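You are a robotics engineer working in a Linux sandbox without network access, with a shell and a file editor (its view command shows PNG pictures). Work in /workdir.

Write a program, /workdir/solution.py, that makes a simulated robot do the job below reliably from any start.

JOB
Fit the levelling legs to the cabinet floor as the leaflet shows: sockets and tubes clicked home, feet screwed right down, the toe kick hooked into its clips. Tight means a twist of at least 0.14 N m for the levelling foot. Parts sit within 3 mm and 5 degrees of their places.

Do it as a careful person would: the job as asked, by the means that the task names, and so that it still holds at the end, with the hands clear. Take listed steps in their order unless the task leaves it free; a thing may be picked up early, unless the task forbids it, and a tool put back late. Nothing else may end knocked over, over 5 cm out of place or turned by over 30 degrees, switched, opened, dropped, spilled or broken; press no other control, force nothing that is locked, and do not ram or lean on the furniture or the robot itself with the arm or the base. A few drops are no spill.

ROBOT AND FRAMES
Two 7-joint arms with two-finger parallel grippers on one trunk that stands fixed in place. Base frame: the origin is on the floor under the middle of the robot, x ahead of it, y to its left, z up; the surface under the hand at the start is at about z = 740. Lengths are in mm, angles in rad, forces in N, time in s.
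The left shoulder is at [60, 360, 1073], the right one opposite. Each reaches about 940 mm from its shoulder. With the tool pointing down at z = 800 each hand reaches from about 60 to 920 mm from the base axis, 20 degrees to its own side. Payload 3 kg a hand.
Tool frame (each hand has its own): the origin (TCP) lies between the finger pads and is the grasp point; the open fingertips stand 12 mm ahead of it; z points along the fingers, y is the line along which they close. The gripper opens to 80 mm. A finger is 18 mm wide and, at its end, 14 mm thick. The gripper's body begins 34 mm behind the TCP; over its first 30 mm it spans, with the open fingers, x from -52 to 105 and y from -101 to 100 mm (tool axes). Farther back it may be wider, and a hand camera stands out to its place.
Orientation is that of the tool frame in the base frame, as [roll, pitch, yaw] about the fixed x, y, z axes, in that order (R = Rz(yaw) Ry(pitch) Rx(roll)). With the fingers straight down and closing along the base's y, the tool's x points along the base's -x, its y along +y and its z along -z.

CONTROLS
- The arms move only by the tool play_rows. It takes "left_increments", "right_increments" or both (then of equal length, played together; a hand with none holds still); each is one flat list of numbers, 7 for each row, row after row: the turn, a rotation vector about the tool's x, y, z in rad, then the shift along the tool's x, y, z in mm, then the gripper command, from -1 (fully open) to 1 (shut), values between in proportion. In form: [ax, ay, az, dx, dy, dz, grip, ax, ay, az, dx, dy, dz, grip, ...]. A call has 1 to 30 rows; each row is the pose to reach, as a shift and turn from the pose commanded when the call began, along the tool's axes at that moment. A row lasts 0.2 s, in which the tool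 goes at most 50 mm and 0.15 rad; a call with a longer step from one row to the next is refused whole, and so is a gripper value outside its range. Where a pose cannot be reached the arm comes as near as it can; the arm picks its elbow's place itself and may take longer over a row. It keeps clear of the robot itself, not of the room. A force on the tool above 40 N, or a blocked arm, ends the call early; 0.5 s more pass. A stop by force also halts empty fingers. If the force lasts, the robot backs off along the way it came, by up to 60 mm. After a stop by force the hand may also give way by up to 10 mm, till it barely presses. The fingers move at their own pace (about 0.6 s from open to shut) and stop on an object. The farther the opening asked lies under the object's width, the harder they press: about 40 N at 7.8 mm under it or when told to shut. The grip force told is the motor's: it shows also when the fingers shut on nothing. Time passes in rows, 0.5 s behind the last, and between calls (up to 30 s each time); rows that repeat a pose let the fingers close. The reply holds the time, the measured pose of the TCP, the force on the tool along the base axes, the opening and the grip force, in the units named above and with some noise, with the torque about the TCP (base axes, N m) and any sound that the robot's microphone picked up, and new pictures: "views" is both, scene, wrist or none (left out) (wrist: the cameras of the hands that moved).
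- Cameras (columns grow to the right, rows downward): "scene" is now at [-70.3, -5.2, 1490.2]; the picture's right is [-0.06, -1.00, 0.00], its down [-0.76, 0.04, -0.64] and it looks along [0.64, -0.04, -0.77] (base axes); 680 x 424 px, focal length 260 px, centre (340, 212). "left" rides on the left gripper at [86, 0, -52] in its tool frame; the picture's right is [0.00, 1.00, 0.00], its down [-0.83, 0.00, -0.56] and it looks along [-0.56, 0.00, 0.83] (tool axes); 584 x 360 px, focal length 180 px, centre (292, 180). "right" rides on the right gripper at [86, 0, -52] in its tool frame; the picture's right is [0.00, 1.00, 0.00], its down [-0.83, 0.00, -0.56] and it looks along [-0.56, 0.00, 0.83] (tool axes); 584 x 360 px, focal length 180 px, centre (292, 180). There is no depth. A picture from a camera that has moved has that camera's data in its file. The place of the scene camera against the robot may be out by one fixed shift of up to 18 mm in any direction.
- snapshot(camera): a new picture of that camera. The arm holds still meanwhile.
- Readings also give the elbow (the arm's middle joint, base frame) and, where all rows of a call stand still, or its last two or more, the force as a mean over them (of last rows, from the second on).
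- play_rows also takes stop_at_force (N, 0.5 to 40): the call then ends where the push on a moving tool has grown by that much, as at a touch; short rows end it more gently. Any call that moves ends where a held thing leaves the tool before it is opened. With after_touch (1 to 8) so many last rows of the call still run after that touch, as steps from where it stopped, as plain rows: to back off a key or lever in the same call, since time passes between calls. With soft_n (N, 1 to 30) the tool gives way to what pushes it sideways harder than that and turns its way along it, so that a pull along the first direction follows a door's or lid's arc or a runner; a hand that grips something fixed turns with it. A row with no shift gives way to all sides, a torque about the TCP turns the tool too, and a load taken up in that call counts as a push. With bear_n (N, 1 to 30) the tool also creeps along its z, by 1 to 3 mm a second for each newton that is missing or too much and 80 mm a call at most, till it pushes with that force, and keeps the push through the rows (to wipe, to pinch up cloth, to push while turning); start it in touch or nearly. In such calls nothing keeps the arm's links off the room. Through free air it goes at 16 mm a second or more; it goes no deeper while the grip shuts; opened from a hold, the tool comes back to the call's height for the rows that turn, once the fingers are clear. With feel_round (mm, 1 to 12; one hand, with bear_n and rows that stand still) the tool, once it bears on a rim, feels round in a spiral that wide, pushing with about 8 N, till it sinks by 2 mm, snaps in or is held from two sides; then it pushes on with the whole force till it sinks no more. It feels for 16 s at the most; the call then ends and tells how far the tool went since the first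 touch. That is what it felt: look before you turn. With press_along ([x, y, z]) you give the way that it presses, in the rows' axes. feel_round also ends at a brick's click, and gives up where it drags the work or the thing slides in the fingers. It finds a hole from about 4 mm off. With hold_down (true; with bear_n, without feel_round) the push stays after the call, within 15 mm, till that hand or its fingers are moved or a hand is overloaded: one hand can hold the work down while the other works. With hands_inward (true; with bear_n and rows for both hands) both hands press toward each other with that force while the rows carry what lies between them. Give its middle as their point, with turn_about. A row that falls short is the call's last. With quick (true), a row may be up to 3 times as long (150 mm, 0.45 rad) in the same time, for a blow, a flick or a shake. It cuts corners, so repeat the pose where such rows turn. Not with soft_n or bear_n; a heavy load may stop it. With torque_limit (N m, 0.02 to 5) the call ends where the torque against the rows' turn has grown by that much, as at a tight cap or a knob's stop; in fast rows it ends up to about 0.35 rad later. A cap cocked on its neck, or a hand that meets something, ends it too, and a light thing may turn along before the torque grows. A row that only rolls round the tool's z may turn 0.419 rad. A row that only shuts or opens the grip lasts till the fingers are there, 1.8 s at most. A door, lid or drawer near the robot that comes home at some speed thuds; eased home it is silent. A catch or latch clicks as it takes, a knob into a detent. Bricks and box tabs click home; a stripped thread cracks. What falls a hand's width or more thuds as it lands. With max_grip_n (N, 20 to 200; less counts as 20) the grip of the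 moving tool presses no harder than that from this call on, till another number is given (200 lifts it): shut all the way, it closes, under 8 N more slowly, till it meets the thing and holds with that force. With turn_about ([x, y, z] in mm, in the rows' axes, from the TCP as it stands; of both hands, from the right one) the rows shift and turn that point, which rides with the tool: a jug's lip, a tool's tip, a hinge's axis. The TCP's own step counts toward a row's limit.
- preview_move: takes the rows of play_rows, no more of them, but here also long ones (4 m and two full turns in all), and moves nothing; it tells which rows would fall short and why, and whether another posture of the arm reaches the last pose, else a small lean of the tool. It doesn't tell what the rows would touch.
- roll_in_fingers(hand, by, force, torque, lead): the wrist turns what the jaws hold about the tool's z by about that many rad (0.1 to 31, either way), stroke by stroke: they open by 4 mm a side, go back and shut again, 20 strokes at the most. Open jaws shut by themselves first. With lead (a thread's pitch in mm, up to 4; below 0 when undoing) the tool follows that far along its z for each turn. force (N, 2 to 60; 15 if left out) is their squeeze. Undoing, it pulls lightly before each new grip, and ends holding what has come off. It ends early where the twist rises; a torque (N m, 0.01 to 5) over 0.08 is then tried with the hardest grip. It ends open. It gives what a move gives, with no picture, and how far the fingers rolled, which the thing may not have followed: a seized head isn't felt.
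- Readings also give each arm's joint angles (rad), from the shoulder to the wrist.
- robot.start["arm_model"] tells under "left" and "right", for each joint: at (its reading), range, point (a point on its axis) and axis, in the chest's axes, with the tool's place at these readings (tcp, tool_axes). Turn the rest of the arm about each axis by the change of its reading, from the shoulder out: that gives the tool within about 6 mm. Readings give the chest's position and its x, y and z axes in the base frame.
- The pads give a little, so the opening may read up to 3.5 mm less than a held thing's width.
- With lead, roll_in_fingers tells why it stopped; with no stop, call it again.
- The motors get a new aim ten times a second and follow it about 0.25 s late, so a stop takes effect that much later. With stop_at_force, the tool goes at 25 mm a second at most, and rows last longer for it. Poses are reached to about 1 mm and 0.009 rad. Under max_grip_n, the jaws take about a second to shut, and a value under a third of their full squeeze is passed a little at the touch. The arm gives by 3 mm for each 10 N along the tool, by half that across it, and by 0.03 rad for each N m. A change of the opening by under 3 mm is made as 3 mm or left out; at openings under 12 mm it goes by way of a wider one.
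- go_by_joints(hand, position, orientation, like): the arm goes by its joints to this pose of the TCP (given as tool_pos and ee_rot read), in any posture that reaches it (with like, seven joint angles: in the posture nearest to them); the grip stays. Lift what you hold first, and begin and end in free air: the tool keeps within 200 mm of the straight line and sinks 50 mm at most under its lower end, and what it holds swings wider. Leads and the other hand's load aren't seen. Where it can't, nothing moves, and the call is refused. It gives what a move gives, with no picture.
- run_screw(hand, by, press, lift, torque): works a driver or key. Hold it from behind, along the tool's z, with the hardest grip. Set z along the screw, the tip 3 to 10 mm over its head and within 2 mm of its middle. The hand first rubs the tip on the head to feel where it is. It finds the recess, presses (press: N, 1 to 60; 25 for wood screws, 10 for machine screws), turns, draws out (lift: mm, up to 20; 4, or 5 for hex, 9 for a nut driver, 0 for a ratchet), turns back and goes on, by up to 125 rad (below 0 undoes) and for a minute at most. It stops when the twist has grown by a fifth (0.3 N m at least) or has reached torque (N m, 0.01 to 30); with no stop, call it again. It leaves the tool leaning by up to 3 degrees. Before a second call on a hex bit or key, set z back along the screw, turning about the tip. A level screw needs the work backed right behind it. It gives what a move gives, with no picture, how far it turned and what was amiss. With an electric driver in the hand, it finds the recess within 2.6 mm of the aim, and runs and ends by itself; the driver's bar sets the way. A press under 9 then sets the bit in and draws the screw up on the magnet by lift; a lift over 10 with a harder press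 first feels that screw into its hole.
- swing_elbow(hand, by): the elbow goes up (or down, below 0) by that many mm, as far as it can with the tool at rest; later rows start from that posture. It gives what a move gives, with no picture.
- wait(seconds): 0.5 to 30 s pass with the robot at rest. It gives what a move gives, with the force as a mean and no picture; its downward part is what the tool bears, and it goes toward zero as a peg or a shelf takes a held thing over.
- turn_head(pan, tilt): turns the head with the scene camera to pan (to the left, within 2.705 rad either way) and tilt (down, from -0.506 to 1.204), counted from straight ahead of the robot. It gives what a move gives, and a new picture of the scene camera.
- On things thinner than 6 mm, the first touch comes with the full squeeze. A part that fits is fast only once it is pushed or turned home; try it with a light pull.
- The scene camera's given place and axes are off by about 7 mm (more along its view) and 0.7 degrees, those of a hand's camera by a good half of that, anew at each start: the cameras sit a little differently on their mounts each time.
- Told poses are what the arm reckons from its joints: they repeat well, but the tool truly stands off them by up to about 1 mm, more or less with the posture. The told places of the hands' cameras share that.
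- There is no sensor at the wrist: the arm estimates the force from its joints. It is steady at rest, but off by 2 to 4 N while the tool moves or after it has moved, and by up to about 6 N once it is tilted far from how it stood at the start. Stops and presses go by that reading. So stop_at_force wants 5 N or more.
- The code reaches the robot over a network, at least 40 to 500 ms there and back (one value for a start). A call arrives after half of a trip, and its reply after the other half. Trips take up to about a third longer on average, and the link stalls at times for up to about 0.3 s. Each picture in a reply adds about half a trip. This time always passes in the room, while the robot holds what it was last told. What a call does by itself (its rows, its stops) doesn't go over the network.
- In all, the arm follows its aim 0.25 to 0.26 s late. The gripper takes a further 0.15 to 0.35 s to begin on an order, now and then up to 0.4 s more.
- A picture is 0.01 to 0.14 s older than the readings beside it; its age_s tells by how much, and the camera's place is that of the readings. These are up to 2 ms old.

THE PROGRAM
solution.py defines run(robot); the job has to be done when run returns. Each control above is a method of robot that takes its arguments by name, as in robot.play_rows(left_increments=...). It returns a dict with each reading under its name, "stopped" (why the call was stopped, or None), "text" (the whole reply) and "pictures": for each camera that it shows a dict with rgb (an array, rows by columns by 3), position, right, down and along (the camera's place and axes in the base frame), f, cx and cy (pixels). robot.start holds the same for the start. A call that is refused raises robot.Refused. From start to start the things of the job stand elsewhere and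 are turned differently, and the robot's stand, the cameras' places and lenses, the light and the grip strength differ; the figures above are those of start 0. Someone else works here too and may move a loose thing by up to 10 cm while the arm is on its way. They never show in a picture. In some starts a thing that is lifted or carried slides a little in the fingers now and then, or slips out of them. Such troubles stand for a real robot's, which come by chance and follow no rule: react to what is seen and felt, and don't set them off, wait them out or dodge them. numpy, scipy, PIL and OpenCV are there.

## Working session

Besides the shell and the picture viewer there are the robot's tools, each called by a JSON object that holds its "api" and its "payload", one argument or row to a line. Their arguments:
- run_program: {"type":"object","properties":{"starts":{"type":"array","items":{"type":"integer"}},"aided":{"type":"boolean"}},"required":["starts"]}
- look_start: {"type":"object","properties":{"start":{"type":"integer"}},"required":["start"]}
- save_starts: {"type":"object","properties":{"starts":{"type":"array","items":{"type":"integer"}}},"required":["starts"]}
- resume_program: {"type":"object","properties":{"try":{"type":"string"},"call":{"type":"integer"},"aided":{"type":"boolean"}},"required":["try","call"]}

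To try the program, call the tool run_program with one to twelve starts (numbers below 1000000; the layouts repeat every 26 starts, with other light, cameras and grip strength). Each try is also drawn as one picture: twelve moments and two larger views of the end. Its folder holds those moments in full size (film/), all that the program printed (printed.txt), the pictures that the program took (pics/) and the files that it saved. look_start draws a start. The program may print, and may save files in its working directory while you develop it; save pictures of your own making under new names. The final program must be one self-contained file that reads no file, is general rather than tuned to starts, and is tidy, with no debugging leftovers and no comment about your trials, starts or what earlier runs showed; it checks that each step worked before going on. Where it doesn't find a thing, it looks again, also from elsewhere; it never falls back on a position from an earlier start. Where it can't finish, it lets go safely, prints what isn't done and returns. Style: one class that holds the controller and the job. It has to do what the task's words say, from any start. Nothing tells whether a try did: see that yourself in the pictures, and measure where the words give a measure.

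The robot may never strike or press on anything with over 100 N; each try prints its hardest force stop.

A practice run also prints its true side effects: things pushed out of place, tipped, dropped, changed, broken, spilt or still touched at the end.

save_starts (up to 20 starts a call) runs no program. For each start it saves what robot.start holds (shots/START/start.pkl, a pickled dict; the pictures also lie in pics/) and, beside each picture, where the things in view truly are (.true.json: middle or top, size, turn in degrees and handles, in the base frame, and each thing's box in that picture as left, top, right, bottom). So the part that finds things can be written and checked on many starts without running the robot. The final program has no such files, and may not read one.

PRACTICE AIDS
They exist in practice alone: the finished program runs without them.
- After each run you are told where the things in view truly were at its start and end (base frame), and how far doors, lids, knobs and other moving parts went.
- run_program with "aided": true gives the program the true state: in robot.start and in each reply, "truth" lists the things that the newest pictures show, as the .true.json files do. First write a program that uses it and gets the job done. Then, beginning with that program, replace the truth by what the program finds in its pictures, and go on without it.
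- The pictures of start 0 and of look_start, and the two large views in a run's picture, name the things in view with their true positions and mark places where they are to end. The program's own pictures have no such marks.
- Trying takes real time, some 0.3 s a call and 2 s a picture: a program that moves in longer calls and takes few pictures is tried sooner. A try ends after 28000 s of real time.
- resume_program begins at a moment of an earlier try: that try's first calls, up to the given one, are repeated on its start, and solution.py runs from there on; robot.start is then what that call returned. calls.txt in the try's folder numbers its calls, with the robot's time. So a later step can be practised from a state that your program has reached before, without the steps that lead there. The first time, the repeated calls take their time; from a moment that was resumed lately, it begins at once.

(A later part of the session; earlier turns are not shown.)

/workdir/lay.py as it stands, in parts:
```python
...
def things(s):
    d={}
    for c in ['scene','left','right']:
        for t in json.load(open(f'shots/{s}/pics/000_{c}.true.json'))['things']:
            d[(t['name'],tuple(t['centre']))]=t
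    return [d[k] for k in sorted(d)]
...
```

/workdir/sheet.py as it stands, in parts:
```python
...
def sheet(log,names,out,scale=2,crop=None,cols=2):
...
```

View /workdir/start0/pics/000_scene.png

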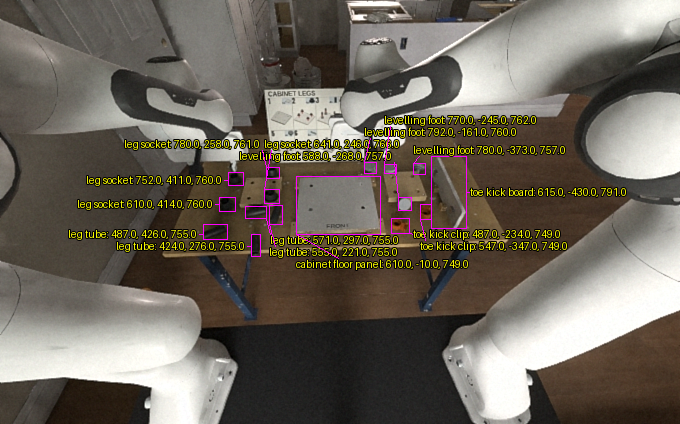

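{"api": "run_program", "payload": {
  "starts": [0,1],
  "aided": true
}}

```text
start 0: the program ran to its end; ended at 81 s after 64 calls; force stops 0; side effects: none; picture: runs/010_start0/film.png
truly, at the start (base frame, mm): toe kick clip middle [487.0, -234.0, 749.0], turned -31.0 degrees; toe kick clip middle [547.0, -347.0, 749.0], turned 72.0 degrees; toe kick board middle [615.0, -430.0, 791.0], turned 0.0 degrees; leg socket middle [610.0, 414.0, 760.0], turned -52.0 degrees; leg tube middle [571.0, 297.0, 755.0], turned 104.0 degrees; levelling foot middle [588.0, -268.0, 757.0], turned -154.0 degrees; leg socket middle [641.0, 246.0, 766.0], turned -90.0 degrees; leg tube middle [424.0, 276.0, 755.0], turned 9.0 degrees; levelling foot middle [792.0, -161.0, 760.0], turned -77.0 degrees; leg socket middle [752.0, 411.0, 760.0], turned 44.0 degrees; leg tube middle [555.0, 221.0, 755.0], turned 172.0 degrees; levelling foot middle [770.0, -245.0, 762.0], turned -123.0 degrees; leg socket middle [780.0, 258.0, 761.0], turned -2.0 degrees; leg tube middle [487.0, 426.0, 755.0], turned -64.0 degrees; levelling foot middle [780.0, -373.0, 757.0], turned 103.0 degrees; cabinet floor panel middle [610.0, -10.0, 749.0], turned -90.0 degrees
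truly, at the end (base frame, mm): toe kick clip middle [487.0, -234.0, 749.0], turned -31.0 degrees; toe kick clip middle [547.0, -347.0, 749.0], turned 72.0 degrees; toe kick board middle [615.0, -430.0, 791.0], turned 0.0 degrees; leg socket middle [610.0, 414.0, 760.0], turned -52.0 degrees; leg tube middle [571.0, 297.0, 755.0], turned 104.0 degrees; levelling foot middle [588.0, -268.0, 757.0], turned -154.0 degrees; leg socket middle [641.0, 246.0, 766.0], turned -90.0 degrees; leg tube middle [424.0, 276.0, 755.0], turned 9.0 degrees; levelling foot middle [792.0, -161.0, 760.0], turned -77.0 degrees; leg socket middle [752.0, 411.0, 760.0], turned 44.0 degrees; leg tube middle [555.0, 221.0, 755.0], turned 172.0 degrees; levelling foot middle [770.0, -245.0, 762.0], turned -123.0 degrees; leg socket middle [780.0, 258.0, 761.0], turned -2.0 degrees; leg tube middle [487.0, 426.0, 755.0], turned -64.0 degrees; levelling foot middle [780.0, -373.0, 757.0], turned 103.0 degrees

start 1: the program ran to its end; ended at 75 s after 64 calls; force stops 0; side effects: none; picture: runs/010_start1/film.png
truly, at the start (base frame, mm): toe kick clip middle [555.0, -274.0, 749.0], turned -5.0 degrees; toe kick clip middle [544.0, -363.0, 749.0], turned -73.0 degrees; toe kick board middle [665.0, -430.0, 791.0], turned 0.0 degrees; leg socket middle [691.0, 334.0, 766.0], turned -90.0 degrees; leg tube middle [534.0, 226.0, 755.0], turned 145.0 degrees; levelling foot middle [849.0, -141.0, 760.0], turned 89.0 degrees; leg socket middle [710.0, 186.0, 761.0], turned -73.0 degrees; leg tube middle [602.0, 458.0, 755.0], turned 115.0 degrees; levelling foot middle [776.0, -502.0, 760.0], turned -127.0 degrees; leg socket middle [809.0, 444.0, 760.0], turned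 -98.0 degrees; leg tube middle [630.0, 199.0, 755.0], turned 102.0 degrees; levelling foot middle [832.0, -229.0, 760.0], turned 162.0 degrees; leg socket middle [936.0, 207.0, 760.0], turned 65.0 degrees; leg tube middle [577.0, 318.0, 755.0], turned -138.0 degrees; levelling foot middle [849.0, -317.0, 760.0], turned 121.0 degrees; cabinet floor panel middle [660.0, -10.0, 749.0], turned -90.0 degrees
truly, at the end (base frame, mm): toe kick clip middle [555.0, -274.0, 749.0], turned -5.0 degrees; toe kick clip middle [544.0, -363.0, 749.0], turned -73.0 degrees; toe kick board middle [665.0, -430.0, 791.0], turned 0.0 degrees; leg socket middle [691.0, 334.0, 766.0], turned -90.0 degrees; leg tube middle [534.0, 226.0, 755.0], turned 145.0 degrees; levelling foot middle [849.0, -141.0, 760.0], turned 89.0 degrees; leg socket middle [710.0, 186.0, 761.0], turned -73.0 degrees; leg tube middle [602.0, 458.0, 755.0], turned 115.0 degrees; levelling foot middle [776.0, -502.0, 760.0], turned -127.0 degrees; leg socket middle [809.0, 444.0, 760.0], turned -98.0 degrees; leg tube middle [630.0, 199.0, 755.0], turned 102.0 degrees; levelling foot middle [832.0, -229.0, 760.0], turned 162.0 degrees; leg socket middle [936.0, 207.0, 760.0], turned 65.0 degrees; leg tube middle [577.0, 318.0, 755.0], turned -138.0 degrees; levelling foot middle [849.0, -317.0, 760.0], turned 121.0 degrees
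```

```bash
cd /workdir; cat lay.py; python3 lay.py 0 1
```

```text
import json,pickle,sys
def things(s):
    d={}
    for c in ['scene','left','right']:
        for t in json.load(open(f'shots/{s}/pics/000_{c}.true.json'))['things']:
            d[(t['name'],tuple(t['centre']))]=t
    return [d[k] for k in sorted(d)]
if __name__=='__main__':
  for s in map(int,sys.argv[1:]):
    st=pickle.load(open(f'shots/{s}/start.pkl','rb'))
    print('==',s,st['left_tool_pos'],st['right_tool_pos'])
    last=None
    for t in things(s):
        if t['name']!=last: print('\n  ' if last else '  ',t['name'][-8:],end=': '); last=t['name']
        print('(%d %d %d y%d t%d)'%(*t['centre'],t['yaw'],t['tilt']),end=' ')
    print()
== 0 [514.8, 335.0, 1021.3] [530.3, -93.9, 1042.6]
   or panel: (610 -10 749 y-90 t0) 
   g socket: (610 414 760 y-52 t0) (641 246 766 y-90 t0) (752 411 760 y44 t0) (780 258 761 y-2 t15) 
   leg tube: (424 276 755 y9 t90) (487 426 755 y-64 t90) (555 221 755 y172 t90) (571 297 755 y104 t90) 
   ing foot: (588 -268 757 y-154 t59) (770 -245 762 y-123 t6) (780 -373 757 y103 t59) (792 -161 760 y-77 t0) 
   ck board: (615 -430 791 y0 t0) 
   ick clip: (487 -234 749 y-31 t0) (547 -347 749 y72 t0) 
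== 1 [493.4, 332.5, 1070.5] [661.0, -139.3, 1015.8]
   or panel: (660 -10 749 y-90 t0) 
   g socket: (691 334 766 y-90 t0) (710 186 761 y-73 t30) (809 444 760 y-98 t0) (936 207 760 y65 t0) 
   leg tube: (534 226 755 y145 t90) (577 318 755 y-138 t90) (602 458 755 y115 t90) (630 199 755 y102 t90) 
   ing foot: (776 -502 760 y-127 t0) (832 -229 760 y162 t0) (849 -317 760 y121 t0) (849 -141 760 y89 t0) 
   ck board: (665 -430 791 y0 t0) 
   ick clip: (544 -363 749 y-73 t0) (555 -274 749 y-5 t0) 
```

```bash
cd /workdir; cat runs/010_start0/printed.txt runs/010_start1/printed.txt; cat > sheet2.py <<'E'
import pickle,sys,cv2,numpy as np
def load(path):
    L=pickle.load(open(path+'/log.pkl','rb'))
    for e in L: e[2]['rgb']=cv2.imdecode(e[2]['rgb'],1)
    return L
def montage(ims,cols,out,scale=1):
    h,w=ims[0].shape[:2]
    while len(ims)%cols: ims.append(np.zeros_like(ims[0]))
    M=np.vstack([np.hstack(ims[i:i+cols]) for i in range(0,len(ims),cols)])
    if scale!=1: M=cv2.resize(M,None,fx=scale,fy=scale,interpolation=cv2.INTER_AREA if scale<1 else cv2.INTER_CUBIC)
    cv2.imwrite(out,M[...,::-1] if M.ndim==3 else M)
if __name__=='__main__':
    L=load(sys.argv[1]); tag=sys.argv[2].split(',')
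    ims=[np.ascontiguousarray(e[2]['rgb'][::-1,::-1]) for e in L if e[0] in tag]
    ims=[np.ascontiguousarray(e[2]['rgb']) for e in L if e[0] in tag]
    montage(ims,3,'tmp/sheet.png')
E
python3 sheet2.py runs/010_start1 survey,find; ls -la runs/010_start1
```

```text
total 6968
drwxr-xr-x  4 agent agent    4096 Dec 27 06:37 .
drwxr-xr-x 11 agent agent    4096 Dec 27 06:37 ..
-rw-r--r--  1 agent agent    1215 Jan  1  1970 calls.txt
drwxr-xr-x  2 agent agent    4096 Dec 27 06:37 film
-rw-r--r--  1 agent agent 1622462 Jan  1  1970 film.png
-rw-r--r--  1 agent agent 5473830 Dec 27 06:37 log.pkl
drwxr-xr-x  2 agent agent    4096 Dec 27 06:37 pics
-rw-r--r--  1 agent agent       0 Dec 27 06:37 printed.txt
-rw-r--r--  1 agent agent   12185 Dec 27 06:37 solution.py
```

View /workdir/tmp/sheet.png

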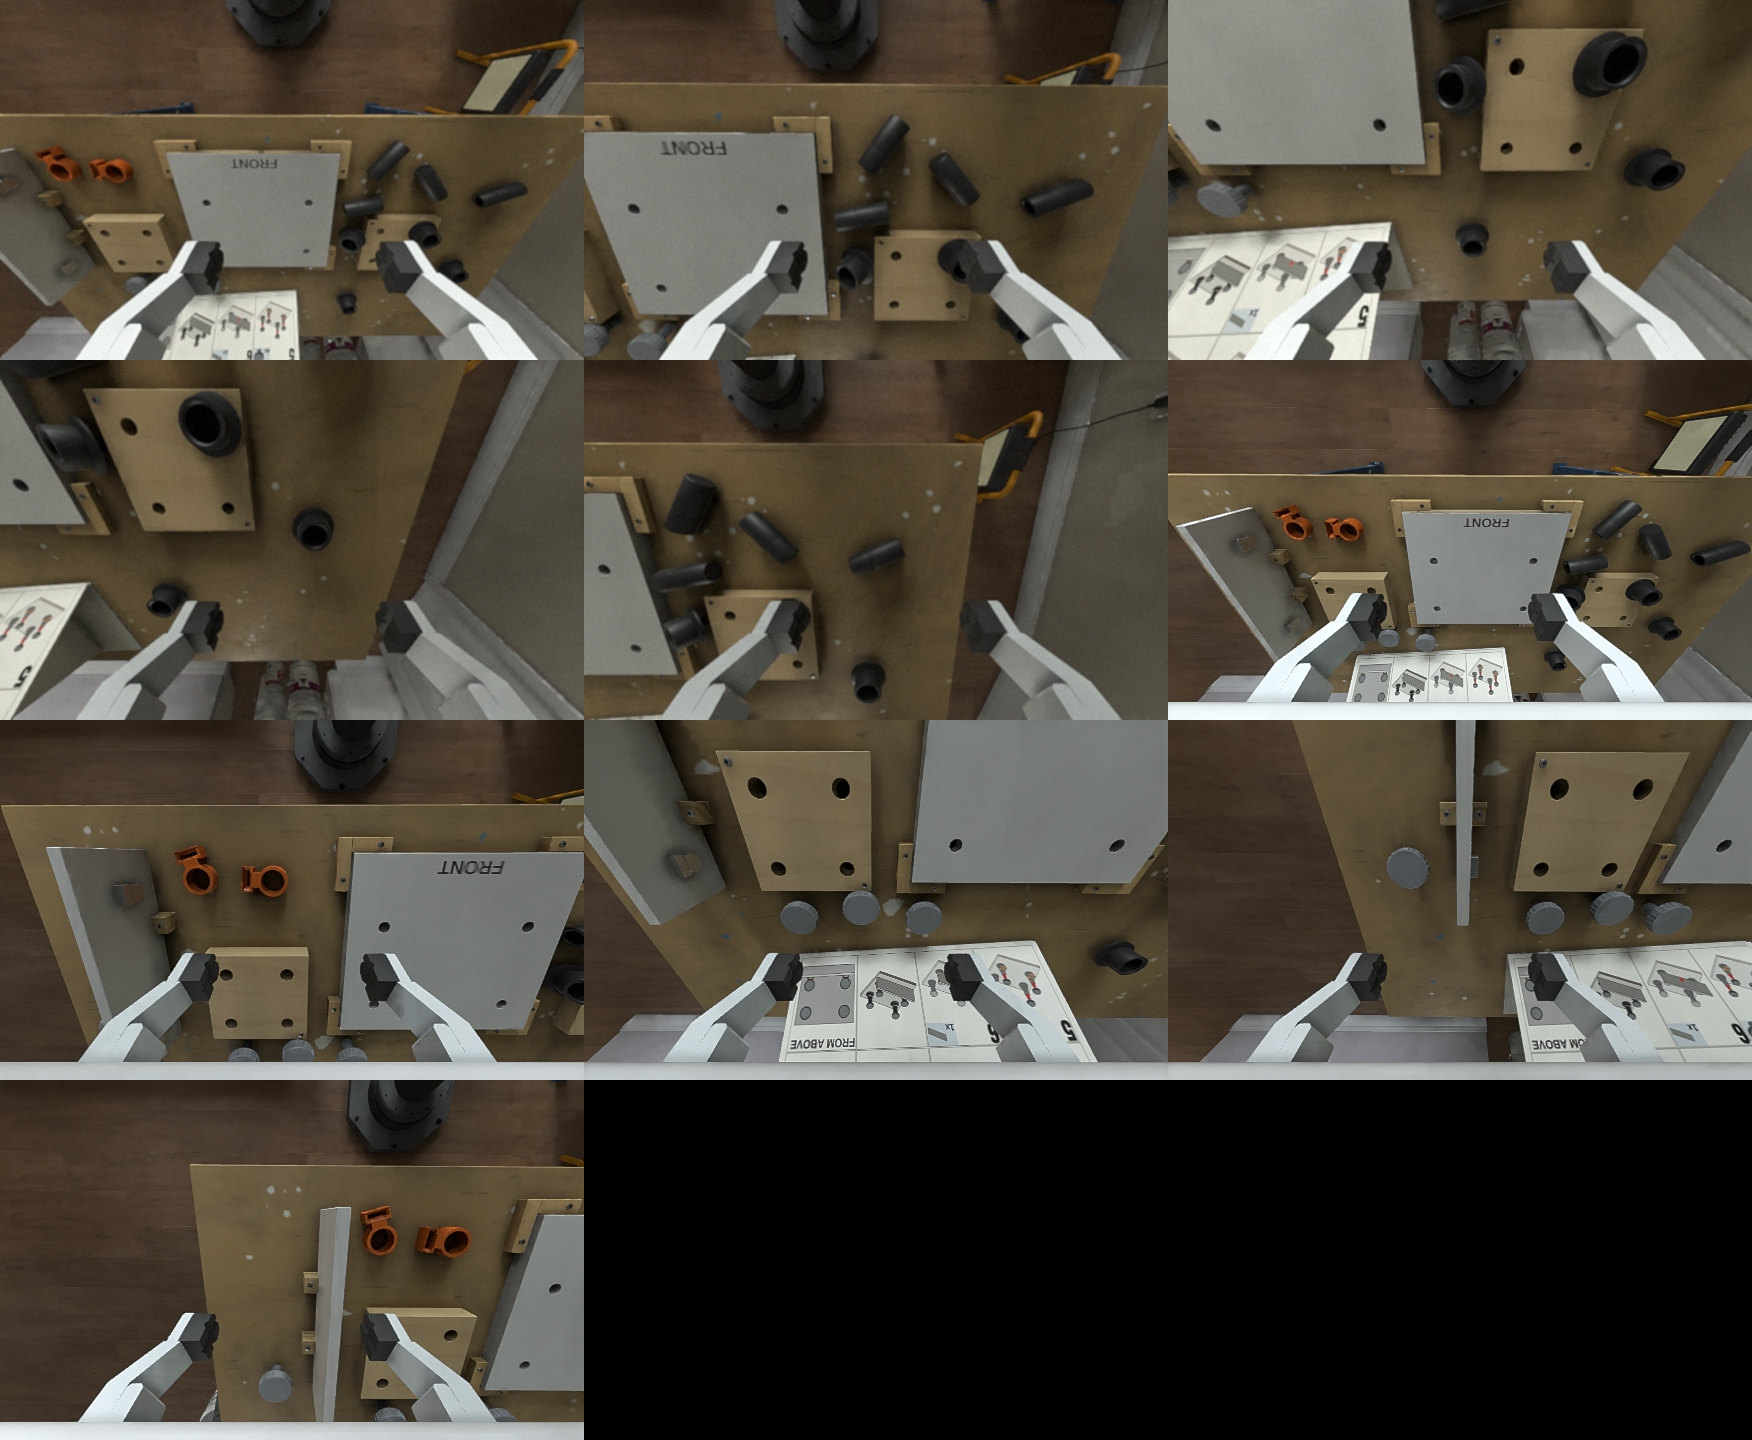

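```bash
cd /workdir; python3 - <<'E'
from lay import things
for s in range(26):
    T=things(s)
    p=[t for t in T if 'panel' in t['name']][0]['centre']
    def tl(n): return ' '.join('%d%s'%(t['tilt'],'r' if t['tilt']<3 and 762<t['centre'][2]<770 else '') for t in T if n in t['name'])
    print(s,p[:2],'| S',tl('socket'),'| T',tl('tube'),'| F',tl('foot'),'| C',tl('clip'))
E
```

```text
0 [610.0, -10.0] | S 0 0r 0 15 | T 90 90 90 90 | F 59 6 59 0 | C 0 0
1 [660.0, -10.0] | S 0r 30 0 0 | T 90 90 90 90 | F 0 0 0 0 | C 0 0
2 [660.0, -60.0] | S 0r 0r 30 0 | T 90 90 90 90 | F 0 5 0 0 | C 0 0
3 [610.0, 40.0] | S 0r 30 30 0 | T 90 90 90 90 | F 0 0 0 0 | C 0 0
4 [610.0, 90.0] | S 30 0r 0r 30 | T 90 90 90 90 | F 0 0 0 0 | C 0 0
5 [610.0, -110.0] | S 0r 30 30 0 | T 90 90 90 90 | F 0 6 59 0 | C 0 0
6 [610.0, -110.0] | S 0r 30 0 0 | T 90 90 0 90 | F 0 0 0 0 | C 0 0
7 [610.0, -10.0] | S 0r 30 30 30 | T 90 90 90 90 | F 0 0 0 0 | C 0 0
8 [610.0, -60.0] | S 0 30 0r 30 | T 90 90 90 90 | F 0 0r 37 0 | C 0 0
9 [610.0, 40.0] | S 30 0r 8 30 | T 90 90 90 90 | F 0 0r 0 0 | C 0 0
10 [660.0, -10.0] | S 30 29 0r 30 | T 90 90 90 90 | F 0 0 6 0 | C 0 0
11 [610.0, -60.0] | S 0r 0 0r 0r | T 90 90 90 0 | F 0 0r 0 0 | C 0 0
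12 [660.0, -160.0] | S 0 0r 0r 0 | T 90 0 90 90 | F 0 0 0 0 | C 0 0
13 [610.0, -110.0] | S 30 0r 30 30 | T 90 90 90 90 | F 0r 0 0 0 | C 0 0
14 [610.0, 90.0] | S 0 0r 0 30 | T 90 90 90 0 | F 0 0 59 0 | C 0 0
15 [610.0, -60.0] | S 0r 0r 30 30 | T 90 90 90 90 | F 0 0 0 0 | C 0 0
16 [660.0, -60.0] | S 0r 0r 30 0 | T 90 90 90 90 | F 0 0 0 0 | C 0 0
17 [660.0, -110.0] | S 0r 0r 0 0r | T 90 90 90 90 | F 0 0 0 0 | C 0 0
18 [660.0, -10.0] | S 0r 0r 0r 30 | T 90 90 90 90 | F 0 0 0 0 | C 0 0
19 [610.0, -10.0] | S 30 0r 30 30 | T 90 90 90 0 | F 0 0 0 0 | C 0 0
20 [660.0, -10.0] | S 0 0r 30 0r | T 90 90 90 90 | F 0 0 0 0 | C 0 0
21 [610.0, -60.0] | S 0r 0 30 0 | T 90 90 90 90 | F 0 6 0 0 | C 0 0
22 [610.0, -10.0] | S 0r 0 30 0 | T 90 90 90 90 | F 0 0 0r 0 | C 0 0
23 [610.0, -10.0] | S 0r 0r 30 0 | T 90 90 90 0 | F 0 0 0 0 | C 0 0
24 [610.0, 90.0] | S 30 30 0 30 | T 90 90 90 90 | F 0 0r 0 0 | C 0 0
25 [610.0, 40.0] | S 0r 30 0r 0 | T 90 90 90 90 | F 59 7 0 59 | C 0 0
```

{"api": "run_program", "payload": {
  "starts": [4,5,8,9,10,12,14,19,25],
  "aided": true
}}

```text
start 4: the program ran to its end; ended at 74 s after 64 calls; force stops 0; side effects: none; picture: runs/011_start4/film.png
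truly, at the start (base frame, mm): toe kick clip middle [524.0, -121.0, 749.0], turned -43.0 degrees; toe kick clip middle [446.0, -194.0, 749.0], turned -172.0 degrees; toe kick board middle [615.0, -330.0, 791.0], turned 0.0 degrees; leg socket middle [641.0, 434.0, 766.0], turned -90.0 degrees; leg tube middle [471.0, 360.0, 755.0], turned 72.0 degrees; levelling foot middle [569.0, -232.0, 760.0], turned 134.0 degrees; leg socket middle [588.0, 299.0, 761.0], turned 97.0 degrees; leg tube middle [489.0, 503.0, 755.0], turned 168.0 degrees; levelling foot middle [544.0, -420.0, 760.0], turned -170.0 degrees; leg socket middle [729.0, 434.0, 766.0], turned -90.0 degrees; leg tube middle [506.0, 280.0, 755.0], turned -17.0 degrees; levelling foot middle [788.0, -140.0, 760.0], turned -59.0 degrees; leg socket middle [734.0, 292.0, 761.0], turned 173.0 degrees; leg tube middle [556.0, 407.0, 755.0], turned -102.0 degrees; levelling foot middle [907.0, -129.0, 760.0], turned -134.0 degrees; cabinet floor panel middle [610.0, 90.0, 749.0], turned -90.0 degrees
truly, at the end (base frame, mm): toe kick clip middle [524.0, -121.0, 749.0], turned -43.0 degrees; toe kick clip middle [446.0, -194.0, 749.0], turned -172.0 degrees; toe kick board middle [615.0, -330.0, 791.0], turned 0.0 degrees; leg socket middle [641.0, 434.0, 766.0], turned -90.0 degrees; leg tube middle [471.0, 360.0, 755.0], turned 72.0 degrees; levelling foot middle [569.0, -232.0, 760.0], turned 134.0 degrees; leg socket middle [588.0, 299.0, 761.0], turned 97.0 degrees; leg tube middle [489.0, 503.0, 755.0], turned 168.0 degrees; levelling foot middle [544.0, -420.0, 760.0], turned -170.0 degrees; leg socket middle [729.0, 434.0, 766.0], turned -90.0 degrees; leg tube middle [506.0, 280.0, 755.0], turned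 -17.0 degrees; levelling foot middle [788.0, -140.0, 760.0], turned -59.0 degrees; leg socket middle [734.0, 292.0, 761.0], turned 173.0 degrees; leg tube middle [556.0, 407.0, 755.0], turned -102.0 degrees; levelling foot middle [907.0, -129.0, 760.0], turned -134.0 degrees

start 5: the program ran to its end; ended at 76 s after 64 calls; force stops 0; side effects: none; picture: runs/011_start5/film.png
truly, at the start (base frame, mm): toe kick clip middle [515.0, -319.0, 749.0], turned -125.0 degrees; toe kick clip middle [571.0, -413.0, 749.0], turned 95.0 degrees; toe kick board middle [615.0, -530.0, 791.0], turned 0.0 degrees; leg socket middle [641.0, 234.0, 766.0], turned -90.0 degrees; leg tube middle [509.0, 116.0, 755.0], turned 123.0 degrees; levelling foot middle [720.0, -484.0, 757.0], turned 154.0 degrees; leg socket middle [662.0, 87.0, 761.0], turned 98.0 degrees; leg tube middle [482.0, 233.0, 755.0], turned -151.0 degrees; levelling foot middle [561.0, -584.0, 760.0], turned -84.0 degrees; leg socket middle [864.0, 255.0, 760.0], turned -113.0 degrees; leg tube middle [577.0, 125.0, 755.0], turned -105.0 degrees; levelling foot middle [646.0, -304.0, 762.0], turned -117.0 degrees; leg socket middle [785.0, 150.0, 761.0], turned -46.0 degrees; leg tube middle [514.0, 313.0, 755.0], turned 142.0 degrees; levelling foot middle [777.0, -392.0, 760.0], turned 73.0 degrees; cabinet floor panel middle [610.0, -110.0, 749.0], turned -90.0 degrees
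truly, at the end (base frame, mm): toe kick clip middle [515.0, -319.0, 749.0], turned -125.0 degrees; toe kick clip middle [571.0, -413.0, 749.0], turned 95.0 degrees; toe kick board middle [615.0, -530.0, 791.0], turned 0.0 degrees; leg socket middle [641.0, 234.0, 766.0], turned -90.0 degrees; leg tube middle [509.0, 116.0, 755.0], turned 123.0 degrees; levelling foot middle [720.0, -484.0, 757.0], turned 154.0 degrees; leg socket middle [662.0, 87.0, 761.0], turned 98.0 degrees; leg tube middle [482.0, 233.0, 755.0], turned -151.0 degrees; levelling foot middle [561.0, -584.0, 760.0], turned -84.0 degrees; leg socket middle [864.0, 255.0, 760.0], turned -113.0 degrees; leg tube middle [577.0, 125.0, 755.0], turned -105.0 degrees; levelling foot middle [646.0, -304.0, 762.0], turned -117.0 degrees; leg socket middle [785.0, 150.0, 761.0], turned -46.0 degrees; leg tube middle [514.0, 313.0, 755.0], turned 142.0 degrees; levelling foot middle [777.0, -392.0, 760.0], turned 73.0 degrees

start 8: the program ran to its end; ended at 76 s after 64 calls; force stops 0; side effects: none; picture: runs/011_start8/film.png
truly, at the start (base frame, mm): toe kick clip middle [519.0, -299.0, 749.0], turned -177.0 degrees; toe kick clip middle [524.0, -381.0, 749.0], turned -101.0 degrees; toe kick board middle [615.0, -480.0, 791.0], turned 0.0 degrees; leg socket middle [590.0, 378.0, 760.0], turned -8.0 degrees; leg tube middle [485.0, 173.0, 755.0], turned 18.0 degrees; levelling foot middle [705.0, -239.0, 760.0], turned 171.0 degrees; leg socket middle [632.0, 138.0, 761.0], turned -156.0 degrees; leg tube middle [433.0, 289.0, 755.0], turned -24.0 degrees; levelling foot middle [641.0, -384.0, 763.0], turned -90.0 degrees; leg socket middle [793.0, 300.0, 761.0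], turned -69.0 degrees; leg tube middle [559.0, 166.0, 755.0], turned -98.0 degrees; levelling foot middle [812.0, -323.0, 760.0], turned 176.0 degrees; leg socket middle [729.0, 196.0, 766.0], turned -90.0 degrees; leg tube middle [536.0, 244.0, 755.0], turned -164.0 degrees; levelling foot middle [625.0, -573.0, 760.0], turned -26.0 degrees; cabinet floor panel middle [610.0, -60.0, 749.0], turned -90.0 degrees
truly, at the end (base frame, mm): toe kick clip middle [519.0, -299.0, 749.0], turned -177.0 degrees; toe kick clip middle [524.0, -381.0, 749.0], turned -101.0 degrees; toe kick board middle [615.0, -480.0, 791.0], turned 0.0 degrees; leg socket middle [590.0, 378.0, 760.0], turned -8.0 degrees; leg tube middle [485.0, 173.0, 755.0], turned 18.0 degrees; levelling foot middle [705.0, -239.0, 760.0], turned 171.0 degrees; leg socket middle [632.0, 138.0, 761.0], turned -156.0 degrees; leg tube middle [433.0, 289.0, 755.0], turned -24.0 degrees; levelling foot middle [641.0, -384.0, 763.0], turned -90.0 degrees; leg socket middle [793.0, 300.0, 761.0], turned -69.0 degrees; leg tube middle [559.0, 166.0, 755.0], turned -98.0 degrees; levelling foot middle [812.0, -323.0, 760.0], turned 176.0 degrees; leg socket middle [729.0, 196.0, 766.0], turned -90.0 degrees; leg tube middle [536.0, 244.0, 755.0], turned -164.0 degrees; levelling foot middle [625.0, -573.0, 760.0], turned -26.0 degrees

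start 9: the program ran to its end; ended at 73 s after 64 calls; force stops 0; side effects: none; picture: runs/011_start9/film.png
truly, at the start (base frame, mm): toe kick clip middle [468.0, -228.0, 749.0], turned -173.0 degrees; toe kick clip middle [561.0, -258.0, 749.0], turned -27.0 degrees; toe kick board middle [615.0, -380.0, 791.0], turned 0.0 degrees; leg socket middle [621.0, 451.0, 761.0], turned -148.0 degrees; leg tube middle [437.0, 255.0, 755.0], turned -172.0 degrees; levelling foot middle [590.0, -162.0, 760.0], turned -173.0 degrees; leg socket middle [641.0, 296.0, 766.0], turned -90.0 degrees; leg tube middle [497.0, 495.0, 755.0], turned -131.0 degrees; levelling foot middle [641.0, -284.0, 763.0], turned -90.0 degrees; leg socket middle [748.0, 445.0, 761.0], turned 151.0 degrees; leg tube middle [563.0, 281.0, 755.0], turned 15.0 degrees; levelling foot middle [841.0, -118.0, 760.0], turned 56.0 degrees; leg socket middle [787.0, 289.0, 761.0], turned 73.0 degrees; leg tube middle [552.0, 350.0, 755.0], turned -21.0 degrees; levelling foot middle [784.0, -313.0, 760.0], turned -128.0 degrees; cabinet floor panel middle [610.0, 40.0, 749.0], turned -90.0 degrees
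truly, at the end (base frame, mm): toe kick clip middle [468.0, -228.0, 749.0], turned -173.0 degrees; toe kick clip middle [561.0, -258.0, 749.0], turned -27.0 degrees; toe kick board middle [615.0, -380.0, 791.0], turned 0.0 degrees; leg socket middle [621.0, 451.0, 761.0], turned -148.0 degrees; leg tube middle [437.0, 255.0, 755.0], turned -172.0 degrees; levelling foot middle [590.0, -162.0, 760.0], turned -173.0 degrees; leg socket middle [641.0, 296.0, 766.0], turned -90.0 degrees; leg tube middle [497.0, 495.0, 755.0], turned -131.0 degrees; levelling foot middle [641.0, -284.0, 763.0], turned -90.0 degrees; leg socket middle [748.0, 445.0, 761.0], turned 151.0 degrees; leg tube middle [563.0, 281.0, 755.0], turned 15.0 degrees; levelling foot middle [841.0, -118.0, 760.0], turned 56.0 degrees; leg socket middle [787.0, 289.0, 761.0], turned 73.0 degrees; leg tube middle [552.0, 350.0, 755.0], turned -21.0 degrees; levelling foot middle [784.0, -313.0, 760.0], turned -128.0 degrees

start 10: the program ran to its end; ended at 80 s after 64 calls; force stops 0; side effects: none; picture: runs/011_start10/film.png
truly, at the start (base frame, mm): toe kick clip middle [534.0, -285.0, 749.0], turned -123.0 degrees; toe kick clip middle [600.0, -373.0, 749.0], turned 72.0 degrees; toe kick board middle [665.0, -430.0, 791.0], turned 0.0 degrees; leg socket middle [672.0, 391.0, 761.0], turned -74.0 degrees; leg tube middle [534.0, 197.0, 755.0], turned -126.0 degrees; levelling foot middle [643.0, -286.0, 760.0], turned -109.0 degrees; leg socket middle [702.0, 186.0, 761.0], turned 15.0 degrees; leg tube middle [600.0, 460.0, 755.0], turned 40.0 degrees; levelling foot middle [656.0, -527.0, 760.0], turned 38.0 degrees; leg socket middle [836.0, 334.0, 761.0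], turned 52.0 degrees; leg tube middle [508.0, 294.0, 755.0], turned -68.0 degrees; levelling foot middle [821.0, -301.0, 762.0], turned -117.0 degrees; leg socket middle [779.0, 246.0, 766.0], turned -90.0 degrees; leg tube middle [591.0, 379.0, 755.0], turned 119.0 degrees; levelling foot middle [843.0, -209.0, 760.0], turned 73.0 degrees; cabinet floor panel middle [660.0, -10.0, 749.0], turned -90.0 degrees
truly, at the end (base frame, mm): toe kick clip middle [534.0, -285.0, 749.0], turned -123.0 degrees; toe kick clip middle [600.0, -373.0, 749.0], turned 72.0 degrees; toe kick board middle [665.0, -430.0, 791.0], turned 0.0 degrees; leg socket middle [672.0, 391.0, 761.0], turned -74.0 degrees; leg tube middle [534.0, 197.0, 755.0], turned -126.0 degrees; levelling foot middle [643.0, -286.0, 760.0], turned -109.0 degrees; leg socket middle [702.0, 186.0, 761.0], turned 15.0 degrees; leg tube middle [600.0, 460.0, 755.0], turned 40.0 degrees; levelling foot middle [656.0, -527.0, 760.0], turned 38.0 degrees; leg socket middle [836.0, 334.0, 761.0], turned 52.0 degrees; leg tube middle [508.0, 294.0, 755.0], turned -68.0 degrees; levelling foot middle [821.0, -301.0, 762.0], turned -117.0 degrees; leg socket middle [779.0, 246.0, 766.0], turned -90.0 degrees; leg tube middle [591.0, 379.0, 755.0], turned 119.0 degrees; levelling foot middle [843.0, -209.0, 760.0], turned 73.0 degrees

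start 12: the program ran to its end; ended at 79 s after 58 calls; force stops 0; side effects: none; picture: runs/011_start12/film.png
truly, at the start (base frame, mm): toe kick clip middle [618.0, -379.0, 749.0], turned -80.0 degrees; toe kick clip middle [568.0, -481.0, 749.0], turned 176.0 degrees; toe kick board middle [665.0, -580.0, 791.0], turned 0.0 degrees; leg socket middle [528.0, 260.0, 760.0], turned 110.0 degrees; leg tube middle [601.0, 40.0, 755.0], turned 14.0 degrees; levelling foot middle [475.0, -396.0, 760.0], turned -143.0 degrees; leg socket middle [691.0, 96.0, 766.0], turned -90.0 degrees; leg tube middle [511.0, 92.0, 755.0], turned 94.0 degrees; levelling foot middle [883.0, -509.0, 760.0], turned -97.0 degrees; leg socket middle [783.0, 250.0, 760.0], turned -103.0 degrees; leg tube middle [582.0, 101.0, 776.0], turned -107.0 degrees; levelling foot middle [829.0, -409.0, 760.0], turned 169.0 degrees; leg socket middle [779.0, 96.0, 766.0], turned -90.0 degrees; leg tube middle [617.0, 176.0, 755.0], turned -156.0 degrees; levelling foot middle [552.0, -674.0, 760.0], turned -34.0 degrees; cabinet floor panel middle [660.0, -160.0, 749.0], turned -90.0 degrees
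truly, at the end (base frame, mm): toe kick clip middle [618.0, -379.0, 749.0], turned -80.0 degrees; toe kick clip middle [568.0, -481.0, 749.0], turned 176.0 degrees; toe kick board middle [665.0, -580.0, 791.0], turned 0.0 degrees; leg socket middle [528.0, 260.0, 760.0], turned 110.0 degrees; leg tube middle [601.0, 40.0, 755.0], turned 14.0 degrees; levelling foot middle [475.0, -396.0, 760.0], turned -143.0 degrees; leg socket middle [691.0, 96.0, 766.0], turned -90.0 degrees; leg tube middle [511.0, 92.0, 755.0], turned 94.0 degrees; levelling foot middle [883.0, -509.0, 760.0], turned -97.0 degrees; leg socket middle [783.0, 250.0, 760.0], turned -103.0 degrees; leg tube middle [582.0, 101.0, 776.0], turned -107.0 degrees; levelling foot middle [829.0, -409.0, 760.0], turned 169.0 degrees; leg socket middle [779.0, 96.0, 766.0], turned -90.0 degrees; leg tube middle [617.0, 176.0, 755.0], turned -156.0 degrees; levelling foot middle [552.0, -674.0, 760.0], turned -34.0 degrees; cabinet floor panel middle [660.0, -160.0, 749.0], turned -90.0 degrees
unreachable left [ 661.30668809 -142.57602561  897.68240593]
unreachable left [781.39328596  40.         926.75561618]

start 14: the program ran to its end; ended at 75 s after 64 calls; force stops 0; side effects: none; picture: runs/011_start14/film.png
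truly, at the start (base frame, mm): toe kick clip middle [453.0, -116.0, 749.0], turned -53.0 degrees; toe kick clip middle [576.0, -225.0, 749.0], turned -112.0 degrees; toe kick board middle [615.0, -330.0, 791.0], turned 0.0 degrees; leg socket middle [538.0, 535.0, 760.0], turned 71.0 degrees; leg tube middle [490.0, 321.0, 755.0], turned 0.0 degrees; levelling foot middle [570.0, -423.0, 760.0], turned -34.0 degrees; leg socket middle [641.0, 346.0, 766.0], turned -90.0 degrees; leg tube middle [464.0, 388.0, 755.0], turned 37.0 degrees; levelling foot middle [535.0, -105.0, 760.0], turned 13.0 degrees; leg socket middle [741.0, 519.0, 760.0], turned 24.0 degrees; leg tube middle [567.0, 364.0, 755.0], turned 88.0 degrees; levelling foot middle [798.0, -78.0, 760.0], turned 99.0 degrees; leg socket middle [782.0, 351.0, 761.0], turned 79.0 degrees; leg tube middle [588.0, 435.0, 776.0], turned -103.0 degrees; levelling foot middle [713.0, -290.0, 757.0], turned 0.0 degrees; cabinet floor panel middle [610.0, 90.0, 749.0], turned -90.0 degrees
truly, at the end (base frame, mm): toe kick clip middle [453.0, -116.0, 749.0], turned -53.0 degrees; toe kick clip middle [576.0, -225.0, 749.0], turned -112.0 degrees; toe kick board middle [615.0, -330.0, 791.0], turned 0.0 degrees; leg socket middle [538.0, 535.0, 760.0], turned 71.0 degrees; leg tube middle [490.0, 321.0, 755.0], turned 0.0 degrees; levelling foot middle [570.0, -423.0, 760.0], turned -34.0 degrees; leg socket middle [641.0, 346.0, 766.0], turned -90.0 degrees; leg tube middle [464.0, 388.0, 755.0], turned 37.0 degrees; levelling foot middle [535.0, -105.0, 760.0], turned 13.0 degrees; leg socket middle [741.0, 519.0, 760.0], turned 24.0 degrees; leg tube middle [567.0, 364.0, 755.0], turned 88.0 degrees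; levelling foot middle [798.0, -78.0, 760.0], turned 99.0 degrees; leg socket middle [782.0, 351.0, 761.0], turned 79.0 degrees; leg tube middle [588.0, 435.0, 776.0], turned -103.0 degrees; levelling foot middle [713.0, -290.0, 757.0], turned 0.0 degrees

start 19: the program ran to its end; ended at 77 s after 64 calls; force stops 0; side effects: none; picture: runs/011_start19/film.png
truly, at the start (base frame, mm): toe kick clip middle [473.0, -211.0, 749.0], turned 44.0 degrees; toe kick clip middle [480.0, -293.0, 749.0], turned -82.0 degrees; toe kick board middle [615.0, -430.0, 791.0], turned 0.0 degrees; leg socket middle [641.0, 334.0, 766.0], turned -90.0 degrees; leg tube middle [479.0, 194.0, 755.0], turned -22.0 degrees; levelling foot middle [928.0, -211.0, 760.0], turned -2.0 degrees; leg socket middle [634.0, 183.0, 761.0], turned -16.0 degrees; leg tube middle [492.0, 255.0, 755.0], turned -2.0 degrees; levelling foot middle [586.0, -324.0, 760.0], turned -88.0 degrees; leg socket middle [791.0, 321.0, 761.0], turned 61.0 degrees; leg tube middle [560.0, 305.0, 776.0], turned -101.0 degrees; levelling foot middle [812.0, -243.0, 760.0], turned -95.0 degrees; leg socket middle [760.0, 195.0, 761.0], turned -147.0 degrees; leg tube middle [466.0, 338.0, 755.0], turned -110.0 degrees; levelling foot middle [834.0, -382.0, 760.0], turned -130.0 degrees; cabinet floor panel middle [610.0, -10.0, 749.0], turned -90.0 degrees
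truly, at the end (base frame, mm): toe kick clip middle [473.0, -211.0, 749.0], turned 44.0 degrees; toe kick clip middle [480.0, -293.0, 749.0], turned -82.0 degrees; toe kick board middle [615.0, -430.0, 791.0], turned 0.0 degrees; leg socket middle [641.0, 334.0, 766.0], turned -90.0 degrees; leg tube middle [479.0, 194.0, 755.0], turned -22.0 degrees; levelling foot middle [928.0, -211.0, 760.0], turned -2.0 degrees; leg socket middle [634.0, 183.0, 761.0], turned -16.0 degrees; leg tube middle [492.0, 255.0, 755.0], turned -2.0 degrees; levelling foot middle [586.0, -324.0, 760.0], turned -88.0 degrees; leg socket middle [791.0, 321.0, 761.0], turned 61.0 degrees; leg tube middle [560.0, 305.0, 776.0], turned -101.0 degrees; levelling foot middle [812.0, -243.0, 760.0], turned -95.0 degrees; leg socket middle [760.0, 195.0, 761.0], turned -147.0 degrees; leg tube middle [466.0, 338.0, 755.0], turned -110.0 degrees; levelling foot middle [834.0, -382.0, 760.0], turned -130.0 degrees

start 25: the program ran to its end; ended at 96 s after 64 calls; force stops 0; side effects: none; picture: runs/011_start25/film.png
truly, at the start (base frame, mm): toe kick clip middle [556.0, -154.0, 749.0], turned -77.0 degrees; toe kick clip middle [475.0, -178.0, 749.0], turned -12.0 degrees; toe kick board middle [615.0, -380.0, 791.0], turned 0.0 degrees; leg socket middle [642.0, 441.0, 761.0], turned -150.0 degrees; leg tube middle [441.0, 254.0, 755.0], turned -156.0 degrees; levelling foot middle [586.0, -265.0, 757.0], turned -85.0 degrees; leg socket middle [641.0, 296.0, 766.0], turned -90.0 degrees; leg tube middle [475.0, 387.0, 755.0], turned -55.0 degrees; levelling foot middle [753.0, -494.0, 760.0], turned 127.0 degrees; leg socket middle [739.0, 450.0, 760.0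], turned -169.0 degrees; leg tube middle [558.0, 252.0, 755.0], turned -21.0 degrees; levelling foot middle [741.0, -154.0, 762.0], turned 179.0 degrees; leg socket middle [729.0, 296.0, 766.0], turned -90.0 degrees; leg tube middle [573.0, 334.0, 755.0], turned 64.0 degrees; levelling foot middle [781.0, -269.0, 757.0], turned 66.0 degrees; cabinet floor panel middle [610.0, 40.0, 749.0], turned -90.0 degrees
truly, at the end (base frame, mm): toe kick clip middle [556.0, -154.0, 749.0], turned -77.0 degrees; toe kick clip middle [475.0, -178.0, 749.0], turned -12.0 degrees; toe kick board middle [615.0, -380.0, 791.0], turned 0.0 degrees; leg socket middle [642.0, 441.0, 761.0], turned -150.0 degrees; leg tube middle [441.0, 254.0, 755.0], turned -156.0 degrees; levelling foot middle [586.0, -265.0, 757.0], turned -85.0 degrees; leg socket middle [641.0, 296.0, 766.0], turned -90.0 degrees; leg tube middle [475.0, 387.0, 755.0], turned -55.0 degrees; levelling foot middle [753.0, -494.0, 760.0], turned 127.0 degrees; leg socket middle [739.0, 450.0, 760.0], turned -169.0 degrees; leg tube middle [558.0, 252.0, 755.0], turned -21.0 degrees; levelling foot middle [741.0, -154.0, 762.0], turned 179.0 degrees; leg socket middle [729.0, 296.0, 766.0], turned -90.0 degrees; leg tube middle [573.0, 334.0, 755.0], turned 64.0 degrees; levelling foot middle [781.0, -269.0, 757.0], turned 66.0 degrees
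```

```bash
cd /workdir; python3 - <<'E'
from sheet2 import *
L=load('runs/011_start25')
print([ (e[0],e[1]) for e in L])
print(L[6][3][:3]); print({k:v for k,v in L[6][2].items() if k!='rgb'})
ims=[]
for s in [4,5,8,9,10,12,14,19,25]:
    L=load('runs/011_start%d'%s)
    ims+= [[e for e in L if e[0]=='survey' and e[1]=='right'][2][2]['rgb']]
montage(ims,3,'tmp/sheet.png')
E
```

```text
[('find', 'left'), ('cal', 'left'), ('cal', 'left'), ('cal', 'left'), ('cal', 'left'), ('cal', 'left'), ('survey', 'left'), ('survey', 'left'), ('survey', 'left'), ('survey', 'left'), ('find', 'right'), ('cal', 'right'), ('cal', 'right'), ('cal', 'right'), ('cal', 'right'), ('cal', 'right'), ('survey', 'right'), ('survey', 'right'), ('survey', 'right'), ('survey', 'right')]
[{'name': 'toe kick clip', 'centre': [556.0, -154.0, 749.0], 'size': [40.0, 60.0, 18.0], 'yaw': -77.0, 'tilt': 0, 'foot_top_z': [740.0, 758.0]}, {'name': 'toe kick clip', 'centre': [475.0, -178.0, 749.0], 'size': [40.0, 60.0, 18.0], 'yaw': -12.0, 'tilt': 0, 'foot_top_z': [740.0, 758.0]}, {'name': 'toe kick board', 'centre': [615.0, -380.0, 791.0], 'size': [300.0, 22.0, 92.0], 'yaw': 0.0, 'tilt': 0, 'foot_top_z': [745.0, 837.0]}]
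{'position': array([468.6, 271. , 991.8]), 'right': array([ 3.e-04,  1.e+00, -6.e-04]), 'down': array([ 9.702e-01, -2.000e-04,  2.426e-01]), 'along': array([ 2.426e-01, -6.000e-04, -9.702e-01]), 'f': 179.7, 'cx': 292.0, 'cy': 180.0, 'age_s': 0.033}
```

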